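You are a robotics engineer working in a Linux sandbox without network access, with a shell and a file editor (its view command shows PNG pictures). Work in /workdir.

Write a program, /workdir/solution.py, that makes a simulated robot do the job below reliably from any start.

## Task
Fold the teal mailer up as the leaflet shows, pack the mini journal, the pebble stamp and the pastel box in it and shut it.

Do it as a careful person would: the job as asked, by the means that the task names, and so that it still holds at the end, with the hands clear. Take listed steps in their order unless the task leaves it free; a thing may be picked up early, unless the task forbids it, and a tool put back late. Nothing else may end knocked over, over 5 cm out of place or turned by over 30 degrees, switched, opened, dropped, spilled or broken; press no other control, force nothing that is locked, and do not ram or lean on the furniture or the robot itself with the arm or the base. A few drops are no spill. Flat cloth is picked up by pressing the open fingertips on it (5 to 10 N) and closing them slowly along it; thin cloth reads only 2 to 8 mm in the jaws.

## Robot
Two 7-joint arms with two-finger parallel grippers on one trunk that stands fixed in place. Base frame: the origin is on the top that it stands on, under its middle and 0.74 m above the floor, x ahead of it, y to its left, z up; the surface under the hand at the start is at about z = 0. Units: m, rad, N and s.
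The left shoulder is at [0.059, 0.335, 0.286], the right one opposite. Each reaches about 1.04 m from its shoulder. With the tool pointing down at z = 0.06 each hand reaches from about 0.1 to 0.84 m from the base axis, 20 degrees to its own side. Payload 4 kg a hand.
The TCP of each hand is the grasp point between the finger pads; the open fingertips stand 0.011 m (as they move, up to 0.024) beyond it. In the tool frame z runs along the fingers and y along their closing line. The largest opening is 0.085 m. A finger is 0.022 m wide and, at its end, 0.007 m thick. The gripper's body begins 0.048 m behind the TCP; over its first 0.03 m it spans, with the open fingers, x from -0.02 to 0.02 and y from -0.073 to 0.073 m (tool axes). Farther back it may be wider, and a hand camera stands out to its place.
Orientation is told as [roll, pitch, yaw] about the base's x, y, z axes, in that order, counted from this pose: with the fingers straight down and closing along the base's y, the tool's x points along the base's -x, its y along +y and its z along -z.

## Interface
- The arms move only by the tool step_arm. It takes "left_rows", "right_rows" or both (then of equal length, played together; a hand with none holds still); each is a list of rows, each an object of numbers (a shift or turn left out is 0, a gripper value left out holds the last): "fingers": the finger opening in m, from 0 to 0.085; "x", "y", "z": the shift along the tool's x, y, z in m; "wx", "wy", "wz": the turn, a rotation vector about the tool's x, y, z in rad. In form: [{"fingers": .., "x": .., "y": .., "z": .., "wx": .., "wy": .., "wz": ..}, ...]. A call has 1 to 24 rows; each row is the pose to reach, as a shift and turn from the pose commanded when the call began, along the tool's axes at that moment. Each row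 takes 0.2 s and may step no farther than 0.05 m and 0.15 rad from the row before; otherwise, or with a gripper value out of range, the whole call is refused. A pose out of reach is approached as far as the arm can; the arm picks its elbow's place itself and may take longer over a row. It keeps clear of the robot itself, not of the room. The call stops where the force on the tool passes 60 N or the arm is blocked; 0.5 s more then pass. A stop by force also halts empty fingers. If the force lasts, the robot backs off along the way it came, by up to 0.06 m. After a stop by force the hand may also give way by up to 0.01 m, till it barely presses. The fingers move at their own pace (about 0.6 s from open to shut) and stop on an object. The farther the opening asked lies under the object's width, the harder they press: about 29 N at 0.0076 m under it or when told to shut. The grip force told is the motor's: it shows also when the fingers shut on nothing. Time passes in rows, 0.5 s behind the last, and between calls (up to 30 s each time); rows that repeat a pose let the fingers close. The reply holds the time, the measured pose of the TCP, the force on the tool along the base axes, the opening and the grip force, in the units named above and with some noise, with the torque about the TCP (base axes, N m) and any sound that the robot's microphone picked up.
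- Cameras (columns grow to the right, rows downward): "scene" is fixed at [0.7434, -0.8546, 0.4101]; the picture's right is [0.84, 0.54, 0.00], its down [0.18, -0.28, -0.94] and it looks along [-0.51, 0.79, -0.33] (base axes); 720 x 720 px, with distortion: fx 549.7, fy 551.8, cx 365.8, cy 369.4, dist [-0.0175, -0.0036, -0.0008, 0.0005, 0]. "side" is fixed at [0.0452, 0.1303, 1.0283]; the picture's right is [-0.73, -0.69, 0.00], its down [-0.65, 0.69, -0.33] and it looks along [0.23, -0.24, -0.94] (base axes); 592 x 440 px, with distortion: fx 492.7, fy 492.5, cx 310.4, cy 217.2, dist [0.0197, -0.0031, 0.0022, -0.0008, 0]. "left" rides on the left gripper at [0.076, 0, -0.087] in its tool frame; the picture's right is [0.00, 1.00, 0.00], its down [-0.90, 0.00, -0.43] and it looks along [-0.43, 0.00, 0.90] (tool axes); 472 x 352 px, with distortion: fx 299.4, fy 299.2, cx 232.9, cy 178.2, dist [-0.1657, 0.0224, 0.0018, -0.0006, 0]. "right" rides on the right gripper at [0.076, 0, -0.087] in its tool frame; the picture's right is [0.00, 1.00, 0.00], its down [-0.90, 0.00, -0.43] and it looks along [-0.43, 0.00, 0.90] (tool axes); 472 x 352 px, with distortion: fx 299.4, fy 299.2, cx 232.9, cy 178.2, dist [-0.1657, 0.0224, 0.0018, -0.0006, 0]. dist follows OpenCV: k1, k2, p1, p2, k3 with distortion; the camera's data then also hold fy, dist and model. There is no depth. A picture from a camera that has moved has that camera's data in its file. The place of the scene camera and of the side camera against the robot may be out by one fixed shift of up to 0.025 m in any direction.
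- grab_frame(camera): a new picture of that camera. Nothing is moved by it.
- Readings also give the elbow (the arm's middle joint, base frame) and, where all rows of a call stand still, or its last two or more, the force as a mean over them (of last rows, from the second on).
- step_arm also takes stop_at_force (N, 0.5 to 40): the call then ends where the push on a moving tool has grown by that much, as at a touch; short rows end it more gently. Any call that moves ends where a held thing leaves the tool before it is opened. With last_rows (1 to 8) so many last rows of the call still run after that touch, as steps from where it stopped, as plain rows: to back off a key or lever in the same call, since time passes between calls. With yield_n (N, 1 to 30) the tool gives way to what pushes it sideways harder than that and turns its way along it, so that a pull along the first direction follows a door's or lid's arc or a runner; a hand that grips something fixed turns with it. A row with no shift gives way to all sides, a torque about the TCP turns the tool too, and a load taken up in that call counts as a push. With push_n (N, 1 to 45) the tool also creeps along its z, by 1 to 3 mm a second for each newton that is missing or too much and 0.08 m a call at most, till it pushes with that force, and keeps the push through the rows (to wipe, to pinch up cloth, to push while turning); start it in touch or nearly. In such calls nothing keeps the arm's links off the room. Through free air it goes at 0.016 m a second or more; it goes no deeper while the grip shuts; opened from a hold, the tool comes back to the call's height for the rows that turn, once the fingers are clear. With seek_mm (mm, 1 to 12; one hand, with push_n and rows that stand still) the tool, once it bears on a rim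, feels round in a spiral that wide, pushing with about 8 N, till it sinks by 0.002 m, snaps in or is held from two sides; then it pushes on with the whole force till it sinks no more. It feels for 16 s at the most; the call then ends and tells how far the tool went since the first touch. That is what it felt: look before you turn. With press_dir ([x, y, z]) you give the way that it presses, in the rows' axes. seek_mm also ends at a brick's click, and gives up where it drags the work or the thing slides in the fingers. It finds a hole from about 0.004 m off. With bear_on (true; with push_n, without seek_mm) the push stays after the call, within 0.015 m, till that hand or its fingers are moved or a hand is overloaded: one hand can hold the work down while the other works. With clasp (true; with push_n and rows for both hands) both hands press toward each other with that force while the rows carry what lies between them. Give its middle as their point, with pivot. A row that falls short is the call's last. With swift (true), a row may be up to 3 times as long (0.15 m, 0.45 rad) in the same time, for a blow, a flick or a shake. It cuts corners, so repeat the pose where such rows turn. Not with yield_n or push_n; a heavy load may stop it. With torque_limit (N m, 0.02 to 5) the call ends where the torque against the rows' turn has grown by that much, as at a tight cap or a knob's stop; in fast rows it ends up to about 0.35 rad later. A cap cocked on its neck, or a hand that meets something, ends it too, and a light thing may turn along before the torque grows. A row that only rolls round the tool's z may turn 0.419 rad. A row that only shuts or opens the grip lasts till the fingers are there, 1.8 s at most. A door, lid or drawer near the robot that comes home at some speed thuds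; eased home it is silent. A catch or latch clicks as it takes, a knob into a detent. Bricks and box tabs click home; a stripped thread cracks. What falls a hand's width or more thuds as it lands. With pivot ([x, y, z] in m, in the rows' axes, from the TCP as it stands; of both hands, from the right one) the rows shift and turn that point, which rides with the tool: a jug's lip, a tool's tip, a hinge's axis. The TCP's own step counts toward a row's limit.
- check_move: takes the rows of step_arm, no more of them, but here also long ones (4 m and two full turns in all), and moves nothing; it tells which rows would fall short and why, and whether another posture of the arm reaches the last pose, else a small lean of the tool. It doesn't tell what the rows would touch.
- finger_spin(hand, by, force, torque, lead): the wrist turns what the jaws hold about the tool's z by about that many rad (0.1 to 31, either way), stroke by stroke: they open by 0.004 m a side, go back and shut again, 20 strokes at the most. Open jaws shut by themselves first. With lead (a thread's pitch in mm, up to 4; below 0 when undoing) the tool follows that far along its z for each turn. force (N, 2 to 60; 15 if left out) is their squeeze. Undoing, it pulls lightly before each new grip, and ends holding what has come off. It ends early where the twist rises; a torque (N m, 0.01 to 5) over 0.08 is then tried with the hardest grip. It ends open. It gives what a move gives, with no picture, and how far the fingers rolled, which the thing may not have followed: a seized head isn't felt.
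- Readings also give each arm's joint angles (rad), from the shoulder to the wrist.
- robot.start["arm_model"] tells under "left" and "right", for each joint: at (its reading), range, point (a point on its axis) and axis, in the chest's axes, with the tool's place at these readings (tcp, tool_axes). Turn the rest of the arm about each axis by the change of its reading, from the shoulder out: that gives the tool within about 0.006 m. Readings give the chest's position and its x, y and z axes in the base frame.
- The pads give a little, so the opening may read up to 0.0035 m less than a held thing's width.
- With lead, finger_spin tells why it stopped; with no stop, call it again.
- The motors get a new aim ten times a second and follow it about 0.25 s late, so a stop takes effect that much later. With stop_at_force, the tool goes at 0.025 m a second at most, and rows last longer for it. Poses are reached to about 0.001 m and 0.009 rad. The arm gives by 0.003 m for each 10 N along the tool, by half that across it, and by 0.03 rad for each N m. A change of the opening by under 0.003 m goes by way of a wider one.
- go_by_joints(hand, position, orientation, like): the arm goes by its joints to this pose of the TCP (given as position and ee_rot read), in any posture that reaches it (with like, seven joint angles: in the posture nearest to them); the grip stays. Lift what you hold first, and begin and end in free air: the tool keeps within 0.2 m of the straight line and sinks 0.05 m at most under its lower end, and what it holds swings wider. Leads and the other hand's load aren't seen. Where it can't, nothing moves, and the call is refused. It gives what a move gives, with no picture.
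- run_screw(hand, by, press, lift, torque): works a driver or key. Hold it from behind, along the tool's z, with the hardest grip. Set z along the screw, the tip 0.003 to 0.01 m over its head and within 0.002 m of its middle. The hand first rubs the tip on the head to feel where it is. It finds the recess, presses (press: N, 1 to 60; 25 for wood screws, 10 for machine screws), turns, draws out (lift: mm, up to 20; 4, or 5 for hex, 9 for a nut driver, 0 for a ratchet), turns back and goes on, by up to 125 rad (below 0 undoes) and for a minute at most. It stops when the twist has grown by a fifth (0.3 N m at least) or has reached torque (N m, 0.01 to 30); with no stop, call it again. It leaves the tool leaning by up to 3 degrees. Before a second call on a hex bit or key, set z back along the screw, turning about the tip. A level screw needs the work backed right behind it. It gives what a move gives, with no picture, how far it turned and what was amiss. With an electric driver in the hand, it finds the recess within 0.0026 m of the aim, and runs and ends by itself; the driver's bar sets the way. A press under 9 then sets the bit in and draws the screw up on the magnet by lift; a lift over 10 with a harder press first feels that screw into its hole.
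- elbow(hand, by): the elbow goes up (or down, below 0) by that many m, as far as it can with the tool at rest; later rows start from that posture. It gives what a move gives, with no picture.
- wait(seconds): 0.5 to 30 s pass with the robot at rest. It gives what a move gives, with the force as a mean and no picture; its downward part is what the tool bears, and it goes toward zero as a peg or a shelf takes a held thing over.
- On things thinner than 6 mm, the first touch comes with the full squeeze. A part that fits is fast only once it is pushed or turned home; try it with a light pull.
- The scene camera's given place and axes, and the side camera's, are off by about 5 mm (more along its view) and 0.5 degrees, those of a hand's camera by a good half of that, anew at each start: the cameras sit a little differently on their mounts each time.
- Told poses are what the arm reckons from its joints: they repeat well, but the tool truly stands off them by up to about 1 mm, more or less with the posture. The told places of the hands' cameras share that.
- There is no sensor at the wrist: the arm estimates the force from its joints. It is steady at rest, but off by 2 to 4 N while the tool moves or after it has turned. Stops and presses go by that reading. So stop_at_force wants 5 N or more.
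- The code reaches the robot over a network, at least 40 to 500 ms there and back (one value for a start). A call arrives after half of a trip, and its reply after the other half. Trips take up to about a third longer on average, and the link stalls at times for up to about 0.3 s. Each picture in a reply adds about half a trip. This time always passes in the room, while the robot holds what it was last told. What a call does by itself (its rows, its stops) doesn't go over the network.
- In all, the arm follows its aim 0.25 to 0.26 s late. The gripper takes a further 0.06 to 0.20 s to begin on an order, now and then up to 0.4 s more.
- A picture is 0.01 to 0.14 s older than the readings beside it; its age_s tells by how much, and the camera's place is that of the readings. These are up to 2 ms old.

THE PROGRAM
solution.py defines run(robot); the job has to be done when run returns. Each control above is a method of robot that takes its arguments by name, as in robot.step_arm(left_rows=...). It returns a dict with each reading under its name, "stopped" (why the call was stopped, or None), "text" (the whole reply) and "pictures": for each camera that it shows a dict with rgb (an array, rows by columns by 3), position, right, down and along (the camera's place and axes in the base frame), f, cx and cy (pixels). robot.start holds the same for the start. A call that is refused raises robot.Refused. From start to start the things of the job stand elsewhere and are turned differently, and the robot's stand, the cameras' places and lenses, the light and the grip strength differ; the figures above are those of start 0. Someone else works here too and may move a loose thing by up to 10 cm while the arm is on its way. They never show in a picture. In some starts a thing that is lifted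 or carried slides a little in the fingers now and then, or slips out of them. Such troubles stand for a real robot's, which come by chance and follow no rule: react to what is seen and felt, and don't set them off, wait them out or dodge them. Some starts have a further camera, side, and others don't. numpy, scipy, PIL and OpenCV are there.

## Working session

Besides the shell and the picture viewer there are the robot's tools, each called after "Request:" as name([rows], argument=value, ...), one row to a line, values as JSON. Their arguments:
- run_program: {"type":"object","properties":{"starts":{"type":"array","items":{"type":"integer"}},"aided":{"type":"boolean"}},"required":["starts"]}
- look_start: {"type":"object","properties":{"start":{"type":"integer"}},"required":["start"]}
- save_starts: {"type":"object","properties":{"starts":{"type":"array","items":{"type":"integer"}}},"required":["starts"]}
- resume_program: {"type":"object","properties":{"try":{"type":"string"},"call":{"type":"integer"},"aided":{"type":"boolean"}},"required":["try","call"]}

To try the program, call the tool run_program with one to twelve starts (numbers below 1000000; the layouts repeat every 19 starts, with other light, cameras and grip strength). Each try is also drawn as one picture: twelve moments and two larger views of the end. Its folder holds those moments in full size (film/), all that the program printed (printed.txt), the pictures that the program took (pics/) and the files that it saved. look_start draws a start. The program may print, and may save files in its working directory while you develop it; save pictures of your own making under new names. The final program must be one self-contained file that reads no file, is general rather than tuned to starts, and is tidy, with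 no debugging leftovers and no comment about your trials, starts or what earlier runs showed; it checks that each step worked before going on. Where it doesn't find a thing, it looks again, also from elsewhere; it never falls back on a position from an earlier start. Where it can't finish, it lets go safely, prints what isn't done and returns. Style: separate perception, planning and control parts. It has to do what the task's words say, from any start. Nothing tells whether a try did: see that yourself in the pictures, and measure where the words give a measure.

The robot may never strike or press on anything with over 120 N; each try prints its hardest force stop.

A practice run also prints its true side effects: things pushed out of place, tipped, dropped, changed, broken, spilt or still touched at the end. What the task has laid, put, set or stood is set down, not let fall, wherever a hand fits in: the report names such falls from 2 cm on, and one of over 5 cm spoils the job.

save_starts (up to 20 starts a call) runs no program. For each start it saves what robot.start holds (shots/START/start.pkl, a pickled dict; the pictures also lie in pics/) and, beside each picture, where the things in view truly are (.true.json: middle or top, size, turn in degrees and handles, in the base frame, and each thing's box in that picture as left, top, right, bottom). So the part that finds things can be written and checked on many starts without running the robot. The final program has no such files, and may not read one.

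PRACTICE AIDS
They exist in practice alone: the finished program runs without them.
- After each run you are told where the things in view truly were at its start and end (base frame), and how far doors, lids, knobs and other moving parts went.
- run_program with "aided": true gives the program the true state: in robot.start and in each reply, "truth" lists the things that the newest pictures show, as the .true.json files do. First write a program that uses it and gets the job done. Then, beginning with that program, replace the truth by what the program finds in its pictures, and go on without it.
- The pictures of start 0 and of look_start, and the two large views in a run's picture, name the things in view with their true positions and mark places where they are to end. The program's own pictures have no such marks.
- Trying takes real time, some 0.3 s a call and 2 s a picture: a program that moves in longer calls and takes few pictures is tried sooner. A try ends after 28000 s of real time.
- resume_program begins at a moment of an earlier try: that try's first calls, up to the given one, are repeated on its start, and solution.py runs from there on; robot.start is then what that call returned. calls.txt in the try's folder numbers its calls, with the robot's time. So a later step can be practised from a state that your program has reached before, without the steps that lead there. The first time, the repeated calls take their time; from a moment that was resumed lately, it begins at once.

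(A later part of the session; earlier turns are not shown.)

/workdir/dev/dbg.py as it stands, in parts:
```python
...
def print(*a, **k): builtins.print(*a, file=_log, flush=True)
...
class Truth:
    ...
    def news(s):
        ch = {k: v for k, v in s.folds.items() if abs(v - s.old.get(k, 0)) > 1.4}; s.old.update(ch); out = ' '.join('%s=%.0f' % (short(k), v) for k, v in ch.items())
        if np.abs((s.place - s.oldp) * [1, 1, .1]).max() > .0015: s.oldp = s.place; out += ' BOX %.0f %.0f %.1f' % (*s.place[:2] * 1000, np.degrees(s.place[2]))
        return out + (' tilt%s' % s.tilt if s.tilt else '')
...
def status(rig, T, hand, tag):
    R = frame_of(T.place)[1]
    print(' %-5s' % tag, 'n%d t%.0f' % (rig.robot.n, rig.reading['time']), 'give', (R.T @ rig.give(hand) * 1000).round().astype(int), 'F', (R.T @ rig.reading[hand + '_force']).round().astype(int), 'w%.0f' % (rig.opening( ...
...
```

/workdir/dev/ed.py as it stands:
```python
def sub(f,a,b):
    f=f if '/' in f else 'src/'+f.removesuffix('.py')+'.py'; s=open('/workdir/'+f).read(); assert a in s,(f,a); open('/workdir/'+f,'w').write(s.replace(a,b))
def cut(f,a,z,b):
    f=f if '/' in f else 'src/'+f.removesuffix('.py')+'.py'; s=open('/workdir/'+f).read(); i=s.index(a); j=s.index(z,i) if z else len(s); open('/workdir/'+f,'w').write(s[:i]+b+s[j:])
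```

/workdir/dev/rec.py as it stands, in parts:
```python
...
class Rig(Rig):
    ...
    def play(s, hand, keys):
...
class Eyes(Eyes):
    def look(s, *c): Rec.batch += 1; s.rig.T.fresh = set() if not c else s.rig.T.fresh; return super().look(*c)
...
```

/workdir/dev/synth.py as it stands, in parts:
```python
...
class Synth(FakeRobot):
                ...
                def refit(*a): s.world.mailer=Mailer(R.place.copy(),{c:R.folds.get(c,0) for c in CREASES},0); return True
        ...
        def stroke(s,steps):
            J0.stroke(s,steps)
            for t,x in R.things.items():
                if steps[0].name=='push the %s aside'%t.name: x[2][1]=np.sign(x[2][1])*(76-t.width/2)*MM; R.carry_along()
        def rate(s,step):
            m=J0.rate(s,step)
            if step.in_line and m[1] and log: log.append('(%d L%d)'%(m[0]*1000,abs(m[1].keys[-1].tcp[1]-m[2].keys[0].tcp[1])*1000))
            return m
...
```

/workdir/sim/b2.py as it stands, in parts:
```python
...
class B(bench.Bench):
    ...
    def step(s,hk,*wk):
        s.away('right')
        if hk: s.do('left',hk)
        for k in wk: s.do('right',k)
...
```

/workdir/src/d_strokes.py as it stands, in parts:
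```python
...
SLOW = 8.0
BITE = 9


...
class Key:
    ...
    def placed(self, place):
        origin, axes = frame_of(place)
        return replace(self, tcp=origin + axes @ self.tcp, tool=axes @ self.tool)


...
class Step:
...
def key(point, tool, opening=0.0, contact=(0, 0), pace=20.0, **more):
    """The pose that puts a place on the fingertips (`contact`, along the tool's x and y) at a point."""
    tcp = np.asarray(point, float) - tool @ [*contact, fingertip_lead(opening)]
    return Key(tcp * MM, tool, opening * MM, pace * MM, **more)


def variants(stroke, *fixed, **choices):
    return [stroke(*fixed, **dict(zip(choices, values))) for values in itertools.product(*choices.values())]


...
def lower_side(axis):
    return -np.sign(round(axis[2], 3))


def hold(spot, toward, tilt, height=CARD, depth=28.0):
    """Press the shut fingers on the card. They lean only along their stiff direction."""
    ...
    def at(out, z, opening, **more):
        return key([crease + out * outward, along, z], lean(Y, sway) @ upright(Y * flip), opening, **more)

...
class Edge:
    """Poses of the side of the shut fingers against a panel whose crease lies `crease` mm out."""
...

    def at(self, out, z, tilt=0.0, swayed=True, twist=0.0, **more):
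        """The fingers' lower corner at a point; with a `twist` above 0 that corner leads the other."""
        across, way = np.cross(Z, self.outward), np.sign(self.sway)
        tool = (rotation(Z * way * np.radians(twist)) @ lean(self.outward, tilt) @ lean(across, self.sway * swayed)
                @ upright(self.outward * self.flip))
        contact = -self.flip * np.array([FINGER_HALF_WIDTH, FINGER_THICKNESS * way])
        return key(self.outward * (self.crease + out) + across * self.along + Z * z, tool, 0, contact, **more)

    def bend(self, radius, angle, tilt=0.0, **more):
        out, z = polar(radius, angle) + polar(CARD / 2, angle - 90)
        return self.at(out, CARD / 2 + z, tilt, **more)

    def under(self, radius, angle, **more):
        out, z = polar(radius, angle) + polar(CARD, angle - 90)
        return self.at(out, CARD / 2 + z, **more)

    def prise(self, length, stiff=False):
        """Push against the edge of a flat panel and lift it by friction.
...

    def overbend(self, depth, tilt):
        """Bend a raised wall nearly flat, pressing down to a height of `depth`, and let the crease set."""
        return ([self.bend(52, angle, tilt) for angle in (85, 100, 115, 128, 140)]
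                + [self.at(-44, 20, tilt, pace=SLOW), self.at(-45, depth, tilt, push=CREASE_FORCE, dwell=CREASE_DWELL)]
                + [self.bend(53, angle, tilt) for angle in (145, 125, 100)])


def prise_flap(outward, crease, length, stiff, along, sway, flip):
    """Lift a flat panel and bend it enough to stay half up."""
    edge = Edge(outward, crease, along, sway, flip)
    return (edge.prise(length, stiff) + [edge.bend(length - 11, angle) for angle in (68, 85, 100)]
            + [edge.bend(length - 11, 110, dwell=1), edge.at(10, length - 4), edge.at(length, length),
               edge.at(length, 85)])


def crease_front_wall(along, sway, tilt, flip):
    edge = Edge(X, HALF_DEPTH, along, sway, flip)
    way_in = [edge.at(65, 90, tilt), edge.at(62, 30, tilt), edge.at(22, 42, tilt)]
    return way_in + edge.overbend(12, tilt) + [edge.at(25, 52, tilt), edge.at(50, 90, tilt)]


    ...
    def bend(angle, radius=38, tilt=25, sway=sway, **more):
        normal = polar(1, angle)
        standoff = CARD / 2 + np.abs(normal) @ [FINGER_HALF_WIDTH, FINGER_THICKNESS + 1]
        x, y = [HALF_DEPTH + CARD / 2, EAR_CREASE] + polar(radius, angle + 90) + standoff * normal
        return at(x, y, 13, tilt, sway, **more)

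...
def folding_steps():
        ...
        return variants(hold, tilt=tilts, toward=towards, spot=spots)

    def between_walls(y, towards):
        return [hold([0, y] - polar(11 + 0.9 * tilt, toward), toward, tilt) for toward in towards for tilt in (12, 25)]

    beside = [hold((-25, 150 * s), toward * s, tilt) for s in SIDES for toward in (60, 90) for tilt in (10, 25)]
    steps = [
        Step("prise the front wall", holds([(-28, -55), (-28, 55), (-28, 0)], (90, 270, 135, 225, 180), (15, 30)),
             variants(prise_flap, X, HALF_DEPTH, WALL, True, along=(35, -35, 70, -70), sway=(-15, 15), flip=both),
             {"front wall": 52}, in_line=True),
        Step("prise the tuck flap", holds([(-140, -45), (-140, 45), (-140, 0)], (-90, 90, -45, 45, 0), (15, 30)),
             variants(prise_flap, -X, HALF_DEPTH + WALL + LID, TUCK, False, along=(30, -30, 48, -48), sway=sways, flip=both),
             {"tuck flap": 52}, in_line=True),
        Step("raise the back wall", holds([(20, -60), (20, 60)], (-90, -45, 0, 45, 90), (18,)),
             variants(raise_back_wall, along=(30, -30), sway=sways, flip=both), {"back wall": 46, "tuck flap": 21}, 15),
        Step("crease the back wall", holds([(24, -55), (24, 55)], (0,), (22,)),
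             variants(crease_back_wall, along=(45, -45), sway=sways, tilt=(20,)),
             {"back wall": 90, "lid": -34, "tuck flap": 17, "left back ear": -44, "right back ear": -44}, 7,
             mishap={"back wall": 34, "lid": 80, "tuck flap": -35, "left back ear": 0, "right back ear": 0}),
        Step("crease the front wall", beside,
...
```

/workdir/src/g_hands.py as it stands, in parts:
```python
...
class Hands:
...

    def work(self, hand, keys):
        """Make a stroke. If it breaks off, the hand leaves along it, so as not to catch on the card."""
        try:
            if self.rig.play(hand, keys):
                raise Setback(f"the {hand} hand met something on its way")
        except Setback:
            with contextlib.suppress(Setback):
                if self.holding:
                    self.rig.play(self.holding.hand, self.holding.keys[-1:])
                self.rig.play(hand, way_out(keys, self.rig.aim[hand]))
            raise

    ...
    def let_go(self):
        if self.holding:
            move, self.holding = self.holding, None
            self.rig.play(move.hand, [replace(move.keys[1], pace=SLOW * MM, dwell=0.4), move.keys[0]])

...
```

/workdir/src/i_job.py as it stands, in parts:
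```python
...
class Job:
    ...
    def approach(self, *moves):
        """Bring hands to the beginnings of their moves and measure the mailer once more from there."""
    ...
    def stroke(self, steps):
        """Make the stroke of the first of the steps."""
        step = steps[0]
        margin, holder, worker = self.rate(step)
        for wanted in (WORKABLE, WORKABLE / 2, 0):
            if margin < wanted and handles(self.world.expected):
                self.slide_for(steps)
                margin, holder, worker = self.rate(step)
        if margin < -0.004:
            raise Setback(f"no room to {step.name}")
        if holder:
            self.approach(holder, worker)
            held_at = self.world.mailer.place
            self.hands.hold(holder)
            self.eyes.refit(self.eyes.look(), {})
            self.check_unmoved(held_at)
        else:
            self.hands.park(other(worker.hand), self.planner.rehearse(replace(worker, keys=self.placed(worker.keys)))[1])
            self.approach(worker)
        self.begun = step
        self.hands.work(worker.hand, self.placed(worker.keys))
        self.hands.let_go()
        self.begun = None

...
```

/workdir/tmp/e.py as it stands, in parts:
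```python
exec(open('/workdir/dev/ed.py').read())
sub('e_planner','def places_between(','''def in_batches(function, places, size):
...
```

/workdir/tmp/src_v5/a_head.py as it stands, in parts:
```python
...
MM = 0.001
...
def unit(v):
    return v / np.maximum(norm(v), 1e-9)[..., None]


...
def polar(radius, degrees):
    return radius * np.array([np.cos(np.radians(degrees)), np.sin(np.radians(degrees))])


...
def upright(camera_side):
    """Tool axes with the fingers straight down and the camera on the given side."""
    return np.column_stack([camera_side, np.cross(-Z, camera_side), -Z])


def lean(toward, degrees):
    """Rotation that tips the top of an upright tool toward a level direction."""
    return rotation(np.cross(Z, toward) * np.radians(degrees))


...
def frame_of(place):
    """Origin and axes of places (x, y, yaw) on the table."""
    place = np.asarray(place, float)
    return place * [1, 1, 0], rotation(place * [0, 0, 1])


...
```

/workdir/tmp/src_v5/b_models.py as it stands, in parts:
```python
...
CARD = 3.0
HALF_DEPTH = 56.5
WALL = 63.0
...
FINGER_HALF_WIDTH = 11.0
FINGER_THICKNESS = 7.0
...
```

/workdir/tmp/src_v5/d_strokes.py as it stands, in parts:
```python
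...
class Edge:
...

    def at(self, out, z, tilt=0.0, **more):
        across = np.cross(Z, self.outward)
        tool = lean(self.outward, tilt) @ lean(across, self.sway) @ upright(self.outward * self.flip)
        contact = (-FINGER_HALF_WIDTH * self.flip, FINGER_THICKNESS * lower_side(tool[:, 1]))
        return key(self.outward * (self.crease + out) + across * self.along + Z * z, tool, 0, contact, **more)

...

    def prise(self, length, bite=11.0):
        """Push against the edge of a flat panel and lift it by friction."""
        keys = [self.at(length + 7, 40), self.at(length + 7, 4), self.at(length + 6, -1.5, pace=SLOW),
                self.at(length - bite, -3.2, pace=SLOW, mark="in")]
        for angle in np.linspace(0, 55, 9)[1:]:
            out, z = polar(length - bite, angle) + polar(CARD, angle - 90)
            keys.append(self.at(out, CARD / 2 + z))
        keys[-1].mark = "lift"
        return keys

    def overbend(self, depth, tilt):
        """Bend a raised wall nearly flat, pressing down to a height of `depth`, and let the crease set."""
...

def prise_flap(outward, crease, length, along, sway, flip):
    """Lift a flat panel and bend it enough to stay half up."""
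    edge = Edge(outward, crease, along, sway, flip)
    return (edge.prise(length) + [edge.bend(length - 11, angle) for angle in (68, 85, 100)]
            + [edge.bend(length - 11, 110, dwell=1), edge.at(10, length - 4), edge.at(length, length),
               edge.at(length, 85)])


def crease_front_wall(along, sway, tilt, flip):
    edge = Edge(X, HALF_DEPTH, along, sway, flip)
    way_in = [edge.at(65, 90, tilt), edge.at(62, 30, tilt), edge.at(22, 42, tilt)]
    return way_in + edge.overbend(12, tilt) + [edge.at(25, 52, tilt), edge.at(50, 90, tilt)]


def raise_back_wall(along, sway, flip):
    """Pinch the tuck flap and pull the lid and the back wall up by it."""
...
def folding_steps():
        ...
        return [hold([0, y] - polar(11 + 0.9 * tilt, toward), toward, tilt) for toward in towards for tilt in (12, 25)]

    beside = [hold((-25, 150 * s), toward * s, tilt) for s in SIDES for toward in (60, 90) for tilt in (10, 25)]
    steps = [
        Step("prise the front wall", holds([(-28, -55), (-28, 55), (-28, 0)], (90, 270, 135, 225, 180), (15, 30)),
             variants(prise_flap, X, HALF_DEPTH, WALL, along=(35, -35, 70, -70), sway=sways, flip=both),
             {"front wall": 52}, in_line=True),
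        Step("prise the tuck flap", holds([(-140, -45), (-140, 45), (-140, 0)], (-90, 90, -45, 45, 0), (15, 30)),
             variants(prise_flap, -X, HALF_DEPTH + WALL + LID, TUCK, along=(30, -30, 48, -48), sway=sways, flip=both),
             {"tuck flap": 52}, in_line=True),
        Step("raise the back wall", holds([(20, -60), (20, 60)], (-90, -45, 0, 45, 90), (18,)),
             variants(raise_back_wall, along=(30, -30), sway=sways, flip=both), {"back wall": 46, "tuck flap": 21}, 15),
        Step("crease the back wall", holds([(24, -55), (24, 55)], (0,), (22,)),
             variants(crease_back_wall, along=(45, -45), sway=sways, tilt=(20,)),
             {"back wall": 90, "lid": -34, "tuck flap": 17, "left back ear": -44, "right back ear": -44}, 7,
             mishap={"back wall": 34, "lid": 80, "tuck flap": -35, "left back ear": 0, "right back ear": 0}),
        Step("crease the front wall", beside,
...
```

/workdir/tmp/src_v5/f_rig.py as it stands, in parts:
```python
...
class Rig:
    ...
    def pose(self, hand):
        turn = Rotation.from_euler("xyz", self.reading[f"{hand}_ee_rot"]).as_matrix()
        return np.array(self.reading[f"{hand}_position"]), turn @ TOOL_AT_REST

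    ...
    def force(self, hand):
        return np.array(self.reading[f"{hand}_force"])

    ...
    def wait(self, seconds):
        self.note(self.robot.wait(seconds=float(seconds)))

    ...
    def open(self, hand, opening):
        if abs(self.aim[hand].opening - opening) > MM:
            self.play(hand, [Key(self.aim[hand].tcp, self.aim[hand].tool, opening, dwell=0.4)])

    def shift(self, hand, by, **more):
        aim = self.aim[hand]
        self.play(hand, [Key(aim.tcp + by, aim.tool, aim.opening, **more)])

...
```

Request:
resume_program(try="036_start1158", call=86, aided=true)

```text
start 1158: the program ran to its end; ended at 322 s after 39 calls; force stops 0; side effects: none; picture: runs/042_start1158/film.png
truly, at the start (base frame, m): teal mailer middle [0.254, -0.146, 0.002], turned 119.0 degrees; mini journal middle [0.113, 0.161, 0.015], turned 76.0 degrees; teal mailer inside top [0.25, -0.148, 0.003], turned 119.0 degrees; pebble stamp middle [0.214, 0.13, 0.016], turned 67.0 degrees; pastel box middle [0.306, 0.096, 0.015], turned 75.0 degrees; teal mailer left front ear middle [0.388, -0.209, 0.002], turned to -0.0 degrees (shut 90.0, open 0.0); teal mailer left inner wall middle [0.351, -0.32, 0.002], turned to 0.0 degrees (shut 90.0, open 0.0); teal mailer left wall top middle [0.334, -0.29, 0.002], turned to 0.0 degrees (shut 90.0, open 0.0); teal mailer left outer wall middle [0.317, -0.26, 0.002], turned to -0.0 degrees (shut 90.0, open 0.0); teal mailer front wall middle [0.331, -0.104, 0.002], turned to 0.0 degrees (shut 90.0, open 0.0); narrow walnut board middle [0.204, 0.131, 0.003], turned 72.0 degrees; teal mailer right front ear middle [0.271, 0.001, 0.002], turned to -0.0 degrees (shut 90.0, open 0.0); teal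 mailer left back ear middle [0.237, -0.293, 0.002], turned to 0.0 degrees (shut 90.0, open 0.0); teal mailer back wall middle [0.177, -0.189, 0.002], turned to -0.0 degrees (shut 90.0, open 0.0); teal mailer right inner wall middle [0.157, 0.028, 0.002], turned to 0.0 degrees (shut 90.0, open 0.0); teal mailer right wall top middle [0.174, -0.002, 0.002], turned to 0.0 degrees (shut 90.0, open 0.0)
truly, at the end (base frame, m): teal mailer middle [0.248, -0.153, 0.002], turned 120.0 degrees; mini journal middle [0.113, 0.161, 0.015], turned 76.0 degrees; teal mailer inside top [0.245, -0.155, 0.003], turned 120.0 degrees; pebble stamp middle [0.214, 0.13, 0.016], turned 67.0 degrees; pastel box middle [0.306, 0.096, 0.015], turned 75.0 degrees; teal mailer left front ear middle [0.383, -0.213, 0.002], turned to 0.0 degrees (shut 90.0, open 0.0); teal mailer back wall middle [0.172, -0.197, 0.002], turned to 0.0 degrees (shut 90.0, open 0.0); teal mailer front wall middle [0.324, -0.109, 0.002], turned to 0.0 degrees (shut 90.0, open 0.0); teal mailer left outer wall middle [0.314, -0.265, 0.002], turned to 0.0 degrees (shut 90.0, open 0.0); teal mailer left back ear middle [0.234, -0.3, 0.002], turned to 0.1 degrees (shut 90.0, open 0.0); teal mailer left wall top middle [0.331, -0.295, 0.002], turned to 0.0 degrees (shut 90.0, open 0.0); teal mailer lid middle [0.097, -0.24, 0.002], turned to -0.0 degrees (shut 90.0, open 0.0); teal mailer left inner wall middle [0.348, -0.325, 0.002], turned to 0.0 degrees (shut 90.0, open 0.0); teal mailer right outer wall middle [0.183, -0.04, 0.002], turned to 0.2 degrees (shut 90.0, open 0.0); teal mailer right back ear middle [0.113, -0.092, 0.002], turned to 0.0 degrees (shut 90.0, open 0.0); teal mailer left lid wing middle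 [0.152, -0.336, 0.002], turned to 0.0 degrees (shut 90.0, open 0.0)
truly, parts that move: teal mailer left front ear turns from 90 (shut) to 0 (open) degrees: -0 at the start, -0 to -0 on the way, 0 at the end; teal mailer left inner wall turns from 90 (shut) to 0 (open) degrees: 0 at the start, 0 to 0 on the way, 0 at the end; teal mailer left wall top turns from 90 (shut) to 0 (open) degrees: 0 at the start, 0 to 0 on the way, 0 at the end; teal mailer left outer wall turns from 90 (shut) to 0 (open) degrees: -0 at the start, -0 to 0.1 on the way, 0 at the end; teal mailer front wall turns from 90 (shut) to 0 (open) degrees: 0 at the start, 0 to 0.2 on the way, 0 at the end; teal mailer right front ear turns from 90 (shut) to 0 (open) degrees: -0 at the start, -0 to -0 on the way, -0 at the end; teal mailer left back ear turns from 90 (shut) to 0 (open) degrees: 0 at the start, 0 to 0.1 on the way, 0.1 at the end; teal mailer back wall turns from 90 (shut) to 0 (open) degrees: -0 at the start, -0 to 0.1 on the way, 0 at the end
```

```bash
cd /workdir && cat runs/042_start1158/log.txt | cut -c1-150
```

```text
   margin 28 right
   lever10
   fit 0.02 [ 0.5 -0.4 -0.1] d0.4 |  BOX 254 -146 29.2
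   H35/16
   fit 0.02 [ 0.6 -0.4 -0.2] d0.5 | 
   .in give [ 6 -1  2] w0
   .lift give [0 0 0] w0
8.5  BOX 252 -149 29.4
   margin 28 right
   lever10
   fit 0.02 [ 0.5 -0.1  0. ] d0.4 | 
   H36/18
   fit 0.03 [ 0.5 -0.2  0.1] d0.5 | 
   .in give [ 7 -1  3] w0
   .lift give [-1  0  1] w0
12  BOX 248 -153 30.2
## end  call 38 t320 real 183
 min 41 339 z6 yaw-44 tilt0; pas 175 186 z6 yaw-45 tilt0; peb 113 262 z6 yaw-53 tilt0
```

```bash
cd /workdir && cat > tmp/x.py <<'E'
def go_on(job):
    global BITE
    BITE=12
    steps=folding_steps(); rig=job.rig; T=rig.T; step=steps[0]
    m,holder,worker=job.rate(step); job.approach(holder,worker); h=worker.hand; g=holder.hand
    print(holder.keys[-1].tcp*1000, holder.keys[-1].tool[:,2],worker.keys[0].tool[:,0],worker.keys[0].tool[:,2])
    n=[k is worker.keys for k in step.strokes].index(True); along,sway,flip=list(itertools.product((35,-35,70,-70),(-15,15),(1,-1)))[n]
    e=Edge(X,HALF_DEPTH,along,sway,flip)
    for mode in 'ABC':
        job.hands.hold(holder); R=frame_of(T.place)[1]
        if mode!='A':
            for _ in range(2):
                f=rig.force(g)*[1,1,0]; rig.shift(g,f*.0007,pace=.003); rig.wait(.5); status(rig,T,g,' h')
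        job.eyes.refit(job.eyes.look(),{})
        keys=[replace(k,mark=None) for k in job.placed(e.prise(WALL,True))]
        for part in (keys[:5],keys[5:6],keys[6:7]):
            rig.play(h,part); T.look(('scene',),'a'); status(rig,T,h,mode)
        if mode=='C': rig.shift(g,R[:,0]*.006,pace=.003)
        for a in (10,14,17,20,23,27):
            rig.play(h,job.placed([e.under(WALL-BITE,a,twist=3)])); T.look(('scene',),'a'); status(rig,T,h,'a%d'%a)
            if T.folds['front wall']<5: break
        status(rig,T,g,' h'); rig.play(h,[keys[0]]); job.hands.let_go(); job.eyes.refit(job.eyes.look(),{})
        if T.folds['front wall']>2: break
E
python3 dev/mkres.py 036_start1158 86 1 tmp/x.py
```

```text
resume at ('prise the front wall', '86') done 0
```

Request:
resume_program(try="036_start1158", call=86, aided=true)

```text
start 1158: the program ran to its end; ended at 371 s after 98 calls; force stops 0; side effects: none; picture: runs/043_start1158/film.png
truly, at the start (base frame, m): teal mailer middle [0.254, -0.146, 0.002], turned 119.0 degrees; mini journal middle [0.113, 0.161, 0.015], turned 76.0 degrees; teal mailer inside top [0.25, -0.148, 0.003], turned 119.0 degrees; pebble stamp middle [0.214, 0.13, 0.016], turned 67.0 degrees; pastel box middle [0.306, 0.096, 0.015], turned 75.0 degrees; teal mailer left front ear middle [0.388, -0.209, 0.002], turned to -0.0 degrees (shut 90.0, open 0.0); teal mailer left inner wall middle [0.351, -0.32, 0.002], turned to 0.0 degrees (shut 90.0, open 0.0); teal mailer left wall top middle [0.334, -0.29, 0.002], turned to 0.0 degrees (shut 90.0, open 0.0); teal mailer left outer wall middle [0.317, -0.26, 0.002], turned to -0.0 degrees (shut 90.0, open 0.0); teal mailer front wall middle [0.331, -0.104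, 0.002], turned to 0.0 degrees (shut 90.0, open 0.0); narrow walnut board middle [0.204, 0.131, 0.003], turned 72.0 degrees; teal mailer right front ear middle [0.271, 0.001, 0.002], turned to -0.0 degrees (shut 90.0, open 0.0); teal mailer left back ear middle [0.237, -0.293, 0.002], turned to 0.0 degrees (shut 90.0, open 0.0); teal mailer back wall middle [0.177, -0.189, 0.002], turned to -0.0 degrees (shut 90.0, open 0.0); teal mailer right inner wall middle [0.157, 0.028, 0.002], turned to 0.0 degrees (shut 90.0, open 0.0); teal mailer right wall top middle [0.174, -0.002, 0.002], turned to 0.0 degrees (shut 90.0, open 0.0)
truly, at the end (base frame, m): teal mailer middle [0.245, -0.15, 0.002], turned 119.0 degrees; mini journal middle [0.113, 0.161, 0.015], turned 76.0 degrees; teal mailer inside top [0.242, -0.152, 0.003], turned 119.0 degrees; pebble stamp middle [0.214, 0.13, 0.016], turned 67.0 degrees; pastel box middle [0.306, 0.096, 0.015], turned 75.0 degrees; teal mailer left front ear middle [0.379, -0.212, 0.002], turned to 0.0 degrees (shut 90.0, open 0.0); teal mailer front wall middle [0.322, -0.107, 0.002], turned to 0.1 degrees (shut 90.0, open 0.0); teal mailer back wall middle [0.168, -0.193, 0.002], turned to 0.0 degrees (shut 90.0, open 0.0); teal mailer left outer wall middle [0.308, -0.263, 0.002], turned to 0.0 degrees (shut 90.0, open 0.0); teal mailer left back ear middle [0.228, -0.297, 0.002], turned to 0.1 degrees (shut 90.0, open 0.0); teal mailer left wall top middle [0.325, -0.294, 0.002], turned to 0.0 degrees (shut 90.0, open 0.0); teal mailer lid middle [0.093, -0.235, 0.002], turned to 0.0 degrees (shut 90.0, open 0.0); teal mailer left inner wall middle [0.342, -0.324, 0.002], turned to 0.0 degrees (shut 90.0, open 0.0); teal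 mailer left lid wing middle [0.146, -0.331, 0.002], turned to 0.1 degrees (shut 90.0, open 0.0); teal mailer right outer wall middle [0.182, -0.036, 0.002], turned to 0.1 degrees (shut 90.0, open 0.0); teal mailer right back ear middle [0.111, -0.087, 0.002], turned to 0.0 degrees (shut 90.0, open 0.0)
truly, parts that move: teal mailer left front ear turns from 90 (shut) to 0 (open) degrees: -0 at the start, -0 to -0 on the way, 0 at the end; teal mailer left inner wall turns from 90 (shut) to 0 (open) degrees: 0 at the start, 0 to 0 on the way, 0 at the end; teal mailer left wall top turns from 90 (shut) to 0 (open) degrees: 0 at the start, 0 to 0 on the way, 0 at the end; teal mailer left outer wall turns from 90 (shut) to 0 (open) degrees: -0 at the start, -0 to 0.1 on the way, 0 at the end; teal mailer front wall turns from 90 (shut) to 0 (open) degrees: 0 at the start, 0 to 13.1 on the way, 0.1 at the end; teal mailer right front ear turns from 90 (shut) to 0 (open) degrees: -0 at the start, -0 to -0 on the way, 0 at the end; teal mailer left back ear turns from 90 (shut) to 0 (open) degrees: 0 at the start, 0 to 0.1 on the way, 0.1 at the end; teal mailer back wall turns from 90 (shut) to 0 (open) degrees: -0 at the start, -0 to 0.1 on the way, 0 at the end
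```

```bash
cd /workdir && cat runs/043_start1158/log.txt | cut -c1-150
```

```text
   margin 28 right
   lever10
   fit 0.02 [ 0.5 -0.4 -0.1] d0.5 |  BOX 254 -146 29.2
[-28.    -59.357   1.239] [-0.    -0.259 -0.966] [1. 0. 0.] [ 0.     0.259 -0.966]
   H35/18
   fit 0.02 [ 0.5 -0.3 -0.2] d0.5 | 
 A     n19 t284 give [ 7 -2  2] F [ 6  2 -3] w0 front=6 BOX 251 -151 29.3
 A     n21 t286 give [ 6 -1  1] F [ 5  2 -1] w0 
 A     n23 t288 give [ 5 -1  1] F [ 3  1 -1] w0 
 a10   n25 t290 give [ 4 -1  1] F [ 2  0 -3] w0 front=10
 a14   n27 t291 give [ 4 -1  1] F [ 2  0 -4] w0 front=12
 a17   n29 t293 give [0 0 0] F [-4 -1 -2] w0 front=-0
  h    n29 t293 give [-4 -4 18] F [-3  6 29] w0 
   fit 0.02 [ 0.7 -0.3  0.1] d0.4 | 
   H36/18
  h    n41 t310 give [-1 -9 18] F [ 0 -4 26] w0 
  h    n43 t312 give [-1 -7 18] F [ 0 -1 27] w0 
   fit 0.03 [ 0.4 -0.4  0.1] d0.5 | 
 B     n49 t318 give [ 7 -1  2] F [ 5  0 -3] w0 front=6 BOX 248 -151 29.1
 B     n51 t320 give [ 6 -1  1] F [4 2 0] w0  BOX 247 -151 29.2
 B     n53 t322 give [ 5 -1  1] F [ 1  1 -1] w0 
 a10   n55 t323 give [ 4 -1  1] F [ 3  2 -4] w0 front=9
 a14   n57 t325 give [ 4 -1  0] F [ 2  0 -3] w0 front=12
 a17   n59 t327 give [ 4 -1  0] F [ 3  0 -3] w0 front=-0
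  h    n59 t327 give [-4 -6 18] F [-5  1 27] w0 
   fit 0.02 [ 0.8 -0.4 -0.1] d0.4 | 
   H36/18
  h    n70 t343 give [-1 -9 18] F [-1 -3 26] w0 
  h    n72 t345 give [-1 -7 18] F [ 0  0 27] w0 
   fit 0.03 [ 0.6 -0.2 -0.1] d0.5 | 
 C     n78 t351 give [ 7 -1  1] F [ 5  0 -3] w0 front=5 BOX 245 -151 29.0
 C     n80 t353 give [ 6 -1  1] F [4 2 0] w0 
 C     n82 t354 give [ 5 -1  0] F [ 3  2 -1] w0 
 a10   n85 t358 give [ 5 -1  0] F [ 4  2 -3] w0 front=9
 a14   n87 t359 give [ 5 -1  0] F [ 3  1 -4] w0 front=12
 a17   n89 t361 give [ 5 -1  0] F [ 4  0 -4] w0 
 a20   n91 t363 give [-1  0 -1] F [-3  0 -1] w0 front=0
  h    n91 t363 give [-10  -6  18] F [-10   1  27] w0 
   fit 0.02 [ 0.8 -0.2 -0. ] d0.4 | 
## end  call 97 t368 real 239
 min 36 336 z6 yaw-43 tilt0; pas 173 185 z6 yaw-44 tilt0; peb 109 259 z6 yaw-52 tilt0
```

```bash
cd /workdir && python3 - <<'E'
exec(open('dev/ed.py').read())
cut('d_strokes','    def at(self, out, z, tilt=0.0, swayed','        return key(self.outward * (self.crease','''    def at(self, out, z, tilt=0.0, **more):
        across = np.cross(Z, self.outward)
        tool = lean(self.outward, tilt) @ lean(across, self.sway) @ upright(self.outward * self.flip)
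        contact = (-FINGER_HALF_WIDTH * self.flip, FINGER_THICKNESS * lower_side(tool[:, 1]))
''')
cut('d_strokes','    def under(self','    def overbend(','''    def prise(self, length, bite=11.0):
        """Push against the edge of a flat panel, aiming `bite` mm beyond it, and lift it by friction."""
        keys = [self.at(length + 7, 40), self.at(length + 7, 4), self.at(length + 6, -2, pace=SLOW),
                self.at(length - bite, -3.5, pace=SLOW, mark="in")]
        for angle in np.linspace(0, 55, 9)[1:]:
            out, z = polar(length - np.interp(angle, (28, 55), (bite, 11)), angle) + polar(CARD, angle - 90)
            keys.append(self.at(out, CARD / 2 + z))
        keys[-1].mark = "lift"
        return keys

''')
sub('d_strokes','BITE = 9\n','')
sub('d_strokes','def prise_flap(outward, crease, length, stiff, along','def prise_flap(outward, crease, length, bite, along')
sub('d_strokes','edge.prise(length, stiff)','edge.prise(length, bite)')
sub('d_strokes','WALL, True, along=(35, -35, 70, -70), sway=(-15, 15),','WALL, 15, along=(35, -35, 70, -70), sway=sways,')
sub('d_strokes','TUCK, False, along=','TUCK, 11, along=')
sub('g_hands','''    def work(self, hand, keys):''','''    def brace(self, point):
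        """Tense the holding hand, across its lean, against a push that is to come from a point."""
        tcp, tool = self.rig.pose(self.holding.hand)
        self.rig.shift(self.holding.hand, 0.008 * (unit(point - tcp) @ tool[:, 1]) * tool[:, 1], pace=3 * MM, dwell=0.4)

    def work(self, hand, keys):''')
sub('i_job','''            self.hands.hold(holder)
''','''            self.hands.hold(holder)
            if step.in_line:
                self.hands.brace(self.placed(worker.keys)[1].tcp)
''')
E
cat > tmp/x.py <<'E'
def go_on(job):
    T=job.rig.T
    job.stroke(folding_steps()); T.look(('scene',),'a'); print(T.news())
E
python3 dev/mkres.py 036_start1158 86 1 tmp/x.py
```

```text
resume at ('prise the front wall', '86') done 0
```

Request:
resume_program(try="036_start1158", call=86, aided=true)

```text
start 1158: the program ran to its end; ended at 296 s after 23 calls; force stops 0; side effects: none; picture: runs/044_start1158/film.png
truly, at the start (base frame, m): teal mailer middle [0.254, -0.146, 0.002], turned 119.0 degrees; mini journal middle [0.113, 0.161, 0.015], turned 76.0 degrees; teal mailer inside top [0.25, -0.148, 0.003], turned 119.0 degrees; pebble stamp middle [0.214, 0.13, 0.016], turned 67.0 degrees; pastel box middle [0.306, 0.096, 0.015], turned 75.0 degrees; teal mailer left front ear middle [0.388, -0.209, 0.002], turned to -0.0 degrees (shut 90.0, open 0.0); teal mailer left inner wall middle [0.351, -0.32, 0.002], turned to 0.0 degrees (shut 90.0, open 0.0); teal mailer left wall top middle [0.334, -0.29, 0.002], turned to 0.0 degrees (shut 90.0, open 0.0); teal mailer left outer wall middle [0.317, -0.26, 0.002], turned to -0.0 degrees (shut 90.0, open 0.0); teal mailer front wall middle [0.331, -0.104, 0.002], turned to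 0.0 degrees (shut 90.0, open 0.0); narrow walnut board middle [0.204, 0.131, 0.003], turned 72.0 degrees; teal mailer right front ear middle [0.271, 0.001, 0.002], turned to -0.0 degrees (shut 90.0, open 0.0); teal mailer left back ear middle [0.237, -0.293, 0.002], turned to 0.0 degrees (shut 90.0, open 0.0); teal mailer back wall middle [0.177, -0.189, 0.002], turned to -0.0 degrees (shut 90.0, open 0.0); teal mailer right inner wall middle [0.157, 0.028, 0.002], turned to 0.0 degrees (shut 90.0, open 0.0); teal mailer right wall top middle [0.174, -0.002, 0.002], turned to 0.0 degrees (shut 90.0, open 0.0)
truly, at the end (base frame, m): teal mailer middle [0.254, -0.147, 0.002], turned 119.0 degrees; mini journal middle [0.113, 0.161, 0.015], turned 76.0 degrees; teal mailer inside top [0.251, -0.149, 0.003], turned 119.0 degrees; pebble stamp middle [0.214, 0.13, 0.016], turned 67.0 degrees; pastel box middle [0.306, 0.096, 0.015], turned 75.0 degrees; teal mailer left front ear middle [0.387, -0.211, 0.009], turned to 0.0 degrees (shut 90.0, open 0.0); teal mailer front wall middle [0.33, -0.105, 0.009], turned to 14.4 degrees (shut 90.0, open 0.0); teal mailer back wall middle [0.177, -0.189, 0.002], turned to 0.0 degrees (shut 90.0, open 0.0); teal mailer left outer wall middle [0.317, -0.261, 0.002], turned to 0.1 degrees (shut 90.0, open 0.0); teal mailer left back ear middle [0.236, -0.294, 0.002], turned to 0.1 degrees (shut 90.0, open 0.0); teal mailer left wall top middle [0.334, -0.292, 0.002], turned to -0.0 degrees (shut 90.0, open 0.0); teal mailer lid middle [0.101, -0.231, 0.002], turned to -0.0 degrees (shut 90.0, open 0.0); teal mailer left inner wall middle [0.35, -0.322, 0.002], turned to -0.0 degrees (shut 90.0, open 0.0); teal mailer left lid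 wing middle [0.154, -0.328, 0.002], turned to 0.0 degrees (shut 90.0, open 0.0); teal mailer right back ear middle [0.121, -0.083, 0.002], turned to 0.0 degrees (shut 90.0, open 0.0); teal mailer right outer wall middle [0.192, -0.033, 0.002], turned to 0.1 degrees (shut 90.0, open 0.0)
truly, parts that move: teal mailer left front ear turns from 90 (shut) to 0 (open) degrees: -0 at the start, -0 to -0 on the way, 0 at the end; teal mailer left inner wall turns from 90 (shut) to 0 (open) degrees: 0 at the start, 0 to 0 on the way, -0 at the end; teal mailer left wall top turns from 90 (shut) to 0 (open) degrees: 0 at the start, 0 to 0 on the way, -0 at the end; teal mailer left outer wall turns from 90 (shut) to 0 (open) degrees: -0 at the start, -0 to 0.2 on the way, 0.1 at the end; teal mailer front wall turns from 90 (shut) to 0 (open) degrees: 0 at the start, 0 to 14.4 on the way, 14.4 at the end; teal mailer right front ear turns from 90 (shut) to 0 (open) degrees: -0 at the start, -0 to -0 on the way, -0 at the end; teal mailer left back ear turns from 90 (shut) to 0 (open) degrees: 0 at the start, 0 to 0.1 on the way, 0.1 at the end; teal mailer back wall turns from 90 (shut) to 0 (open) degrees: -0 at the start, -0 to -0 on the way, 0 at the end
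```

```bash
cd /workdir && cat runs/044_start1158/log.txt | cut -c1-150; ls -t tmp/fail | head -3; cat tmp/f5.py | head -30
```

```text
   margin 28 right
   lever10
   fit 0.02 [ 0.5 -0.4 -0.1] d0.4 |  BOX 254 -146 29.2
   H35/16
   fit 0.02 [ 0.6 -0.2 -0.1] d0.5 | 
   .in give [11 -2  3] w0
   .lift give [0 0 0] w0
front=14
## end  call 22 t294 real 69
 min 25 338 z6 yaw-43 tilt0; pas 162 188 z6 yaw-44 tilt0; peb 98 262 z6 yaw-52 tilt0
1_30824.pkl
exec(open('/workdir/dev/off.py').read())
class M:
    def __init__(s,p): s.place=p; s.folds={}
    def points(s): return to_world(s.place,card_points(s.folds))
rb=FakeRobot(14); rig=Rig(rb); m=M(np.array([.459,.145,np.radians(-39.1)])); P=Planner(rig.arms,FakeRoom(m.place)); H=Hands(rig,P,m)
def watch(s,kind):
    if kind=='swing' and i==7:
        B={h:s.arms[h].balls(s.q[h]) for h in HANDS}; D=norm(B['left'][:,None]-B['right'])-ARM_RADII[:,None]-ARM_RADII
        print(s.cmd['left'][0],s.cmd['right'][0],gap_between_arms(B['left'][None],B['right'][None]),np.unravel_index(D.argmin(),D.shape))
rb.watch=watch
for i,step in enumerate(folding_steps()[:8]):
    margin,hm,wm=P.pairings(step,m.place[None],99)[0]
    H.let_go(); t0=rb.t; H.bring({hm.hand: hm.joints, wm.hand: wm.joints})
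    H.holding = replace(hm, keys=[k.placed(m.place) for k in hm.keys]); rig.play(hm.hand, H.holding.keys)
    rig.play(wm.hand,[k.placed(m.place) for k in wm.keys]); m.folds.update(step.leaves)
```

```bash
cd /workdir && python3 - <<'E'
exec(open('dev/ed.py').read())
cut('d_strokes','    def prise(self','    def overbend(','''    def prise(self, length, bite=11.0, rise=55.0):
        """Push against the edge of a flat panel, aiming `bite` mm beyond it, and lift it by friction."""
        keys = [self.at(length + 7, 30), self.at(length + 7, 4), self.at(length + 6, -2, pace=SLOW),
                self.at(length - bite, -3.5, pace=SLOW, mark="in")]
        for angle in np.linspace(0, rise, 9)[1:]:
            out, z = polar(length - bite, angle) + polar(CARD, angle - 90)
            keys.append(self.at(out, CARD / 2 + z))
        keys[-1].mark = "lift"
        return keys

'''.replace('length + 7, 30','length + 7, 40'))
cut('d_strokes','def prise_flap(','def crease_front_wall','''def prise_flap(outward, crease, length, along, sway, flip):
    """Lift a flat panel and bend it enough to stay half up."""
    edge = Edge(outward, crease, along, sway, flip)
    return (edge.prise(length) + [edge.bend(length - 11, angle) for angle in (68, 85, 100)]
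            + [edge.bend(length - 11, 110, dwell=1), edge.at(10, length - 4), edge.at(length, length),
               edge.at(length, 85)])


def prise_front_wall(along, sway, flip):
    """This wall is stiff enough to slip off the fingers, so a first, short lift makes room for them under its edge."""
    keys = Edge(X, HALF_DEPTH, along, sway, flip).prise(WALL, 15, 35)
    return keys + [replace(keys[-1], dwell=0.8, mark=None)] + prise_flap(X, HALF_DEPTH, WALL, along, sway, flip)


''')
sub('d_strokes','variants(prise_flap, X, HALF_DEPTH, WALL, 15, along','variants(prise_front_wall, along')
sub('d_strokes','TUCK, 11, along=','TUCK, along=')
E
python3 dev/mkres.py 036_start1158 86 1 tmp/x.py
```

```text
resume at ('prise the front wall', '86') done 0
```

Request:
resume_program(try="036_start1158", call=86, aided=true)

```text
start 1158: the program ran to its end; ended at 302 s after 25 calls; force stops 0; side effects: none; picture: runs/045_start1158/film.png
truly, at the start (base frame, m): teal mailer middle [0.254, -0.146, 0.002], turned 119.0 degrees; mini journal middle [0.113, 0.161, 0.015], turned 76.0 degrees; teal mailer inside top [0.25, -0.148, 0.003], turned 119.0 degrees; pebble stamp middle [0.214, 0.13, 0.016], turned 67.0 degrees; pastel box middle [0.306, 0.096, 0.015], turned 75.0 degrees; teal mailer left front ear middle [0.388, -0.209, 0.002], turned to -0.0 degrees (shut 90.0, open 0.0); teal mailer left inner wall middle [0.351, -0.32, 0.002], turned to 0.0 degrees (shut 90.0, open 0.0); teal mailer left wall top middle [0.334, -0.29, 0.002], turned to 0.0 degrees (shut 90.0, open 0.0); teal mailer left outer wall middle [0.317, -0.26, 0.002], turned to -0.0 degrees (shut 90.0, open 0.0); teal mailer front wall middle [0.331, -0.104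, 0.002], turned to 0.0 degrees (shut 90.0, open 0.0); narrow walnut board middle [0.204, 0.131, 0.003], turned 72.0 degrees; teal mailer right front ear middle [0.271, 0.001, 0.002], turned to -0.0 degrees (shut 90.0, open 0.0); teal mailer left back ear middle [0.237, -0.293, 0.002], turned to 0.0 degrees (shut 90.0, open 0.0); teal mailer back wall middle [0.177, -0.189, 0.002], turned to -0.0 degrees (shut 90.0, open 0.0); teal mailer right inner wall middle [0.157, 0.028, 0.002], turned to 0.0 degrees (shut 90.0, open 0.0); teal mailer right wall top middle [0.174, -0.002, 0.002], turned to 0.0 degrees (shut 90.0, open 0.0)
truly, at the end (base frame, m): teal mailer middle [0.254, -0.148, 0.002], turned 119.0 degrees; mini journal middle [0.113, 0.161, 0.015], turned 76.0 degrees; teal mailer inside top [0.25, -0.15, 0.003], turned 119.0 degrees; pebble stamp middle [0.214, 0.13, 0.016], turned 67.0 degrees; pastel box middle [0.306, 0.096, 0.015], turned 75.0 degrees; teal mailer left front ear middle [0.378, -0.217, 0.025], turned to 0.0 degrees (shut 90.0, open 0.0); teal mailer front wall middle [0.321, -0.111, 0.026], turned to 51.2 degrees (shut 90.0, open 0.0); teal mailer back wall middle [0.177, -0.19, 0.002], turned to 0.0 degrees (shut 90.0, open 0.0); teal mailer left outer wall middle [0.316, -0.262, 0.002], turned to 0.2 degrees (shut 90.0, open 0.0); teal mailer left back ear middle [0.236, -0.295, 0.002], turned to 0.1 degrees (shut 90.0, open 0.0); teal mailer left wall top middle [0.333, -0.293, 0.002], turned to -0.0 degrees (shut 90.0, open 0.0); teal mailer lid middle [0.101, -0.232, 0.002], turned to -0.0 degrees (shut 90.0, open 0.0); teal mailer left inner wall middle [0.35, -0.323, 0.002], turned to -0.0 degrees (shut 90.0, open 0.0); teal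 mailer right back ear middle [0.12, -0.085, 0.002], turned to 0.0 degrees (shut 90.0, open 0.0); teal mailer left lid wing middle [0.154, -0.329, 0.002], turned to 0.0 degrees (shut 90.0, open 0.0); teal mailer right outer wall middle [0.191, -0.034, 0.002], turned to 0.0 degrees (shut 90.0, open 0.0)
truly, parts that move: teal mailer left front ear turns from 90 (shut) to 0 (open) degrees: -0 at the start, -0 to -0 on the way, 0 at the end; teal mailer left inner wall turns from 90 (shut) to 0 (open) degrees: 0 at the start, 0 to 0 on the way, -0 at the end; teal mailer left wall top turns from 90 (shut) to 0 (open) degrees: 0 at the start, 0 to 0 on the way, -0 at the end; teal mailer left outer wall turns from 90 (shut) to 0 (open) degrees: -0 at the start, -0 to 0.3 on the way, 0.2 at the end; teal mailer front wall turns from 90 (shut) to 0 (open) degrees: 0 at the start, 0 to 53.8 on the way, 51.2 at the end; teal mailer right front ear turns from 90 (shut) to 0 (open) degrees: -0 at the start, -0 to -0 on the way, -0 at the end; teal mailer left back ear turns from 90 (shut) to 0 (open) degrees: 0 at the start, 0 to 0.1 on the way, 0.1 at the end; teal mailer back wall turns from 90 (shut) to 0 (open) degrees: -0 at the start, -0 to 0.1 on the way, 0 at the end
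```

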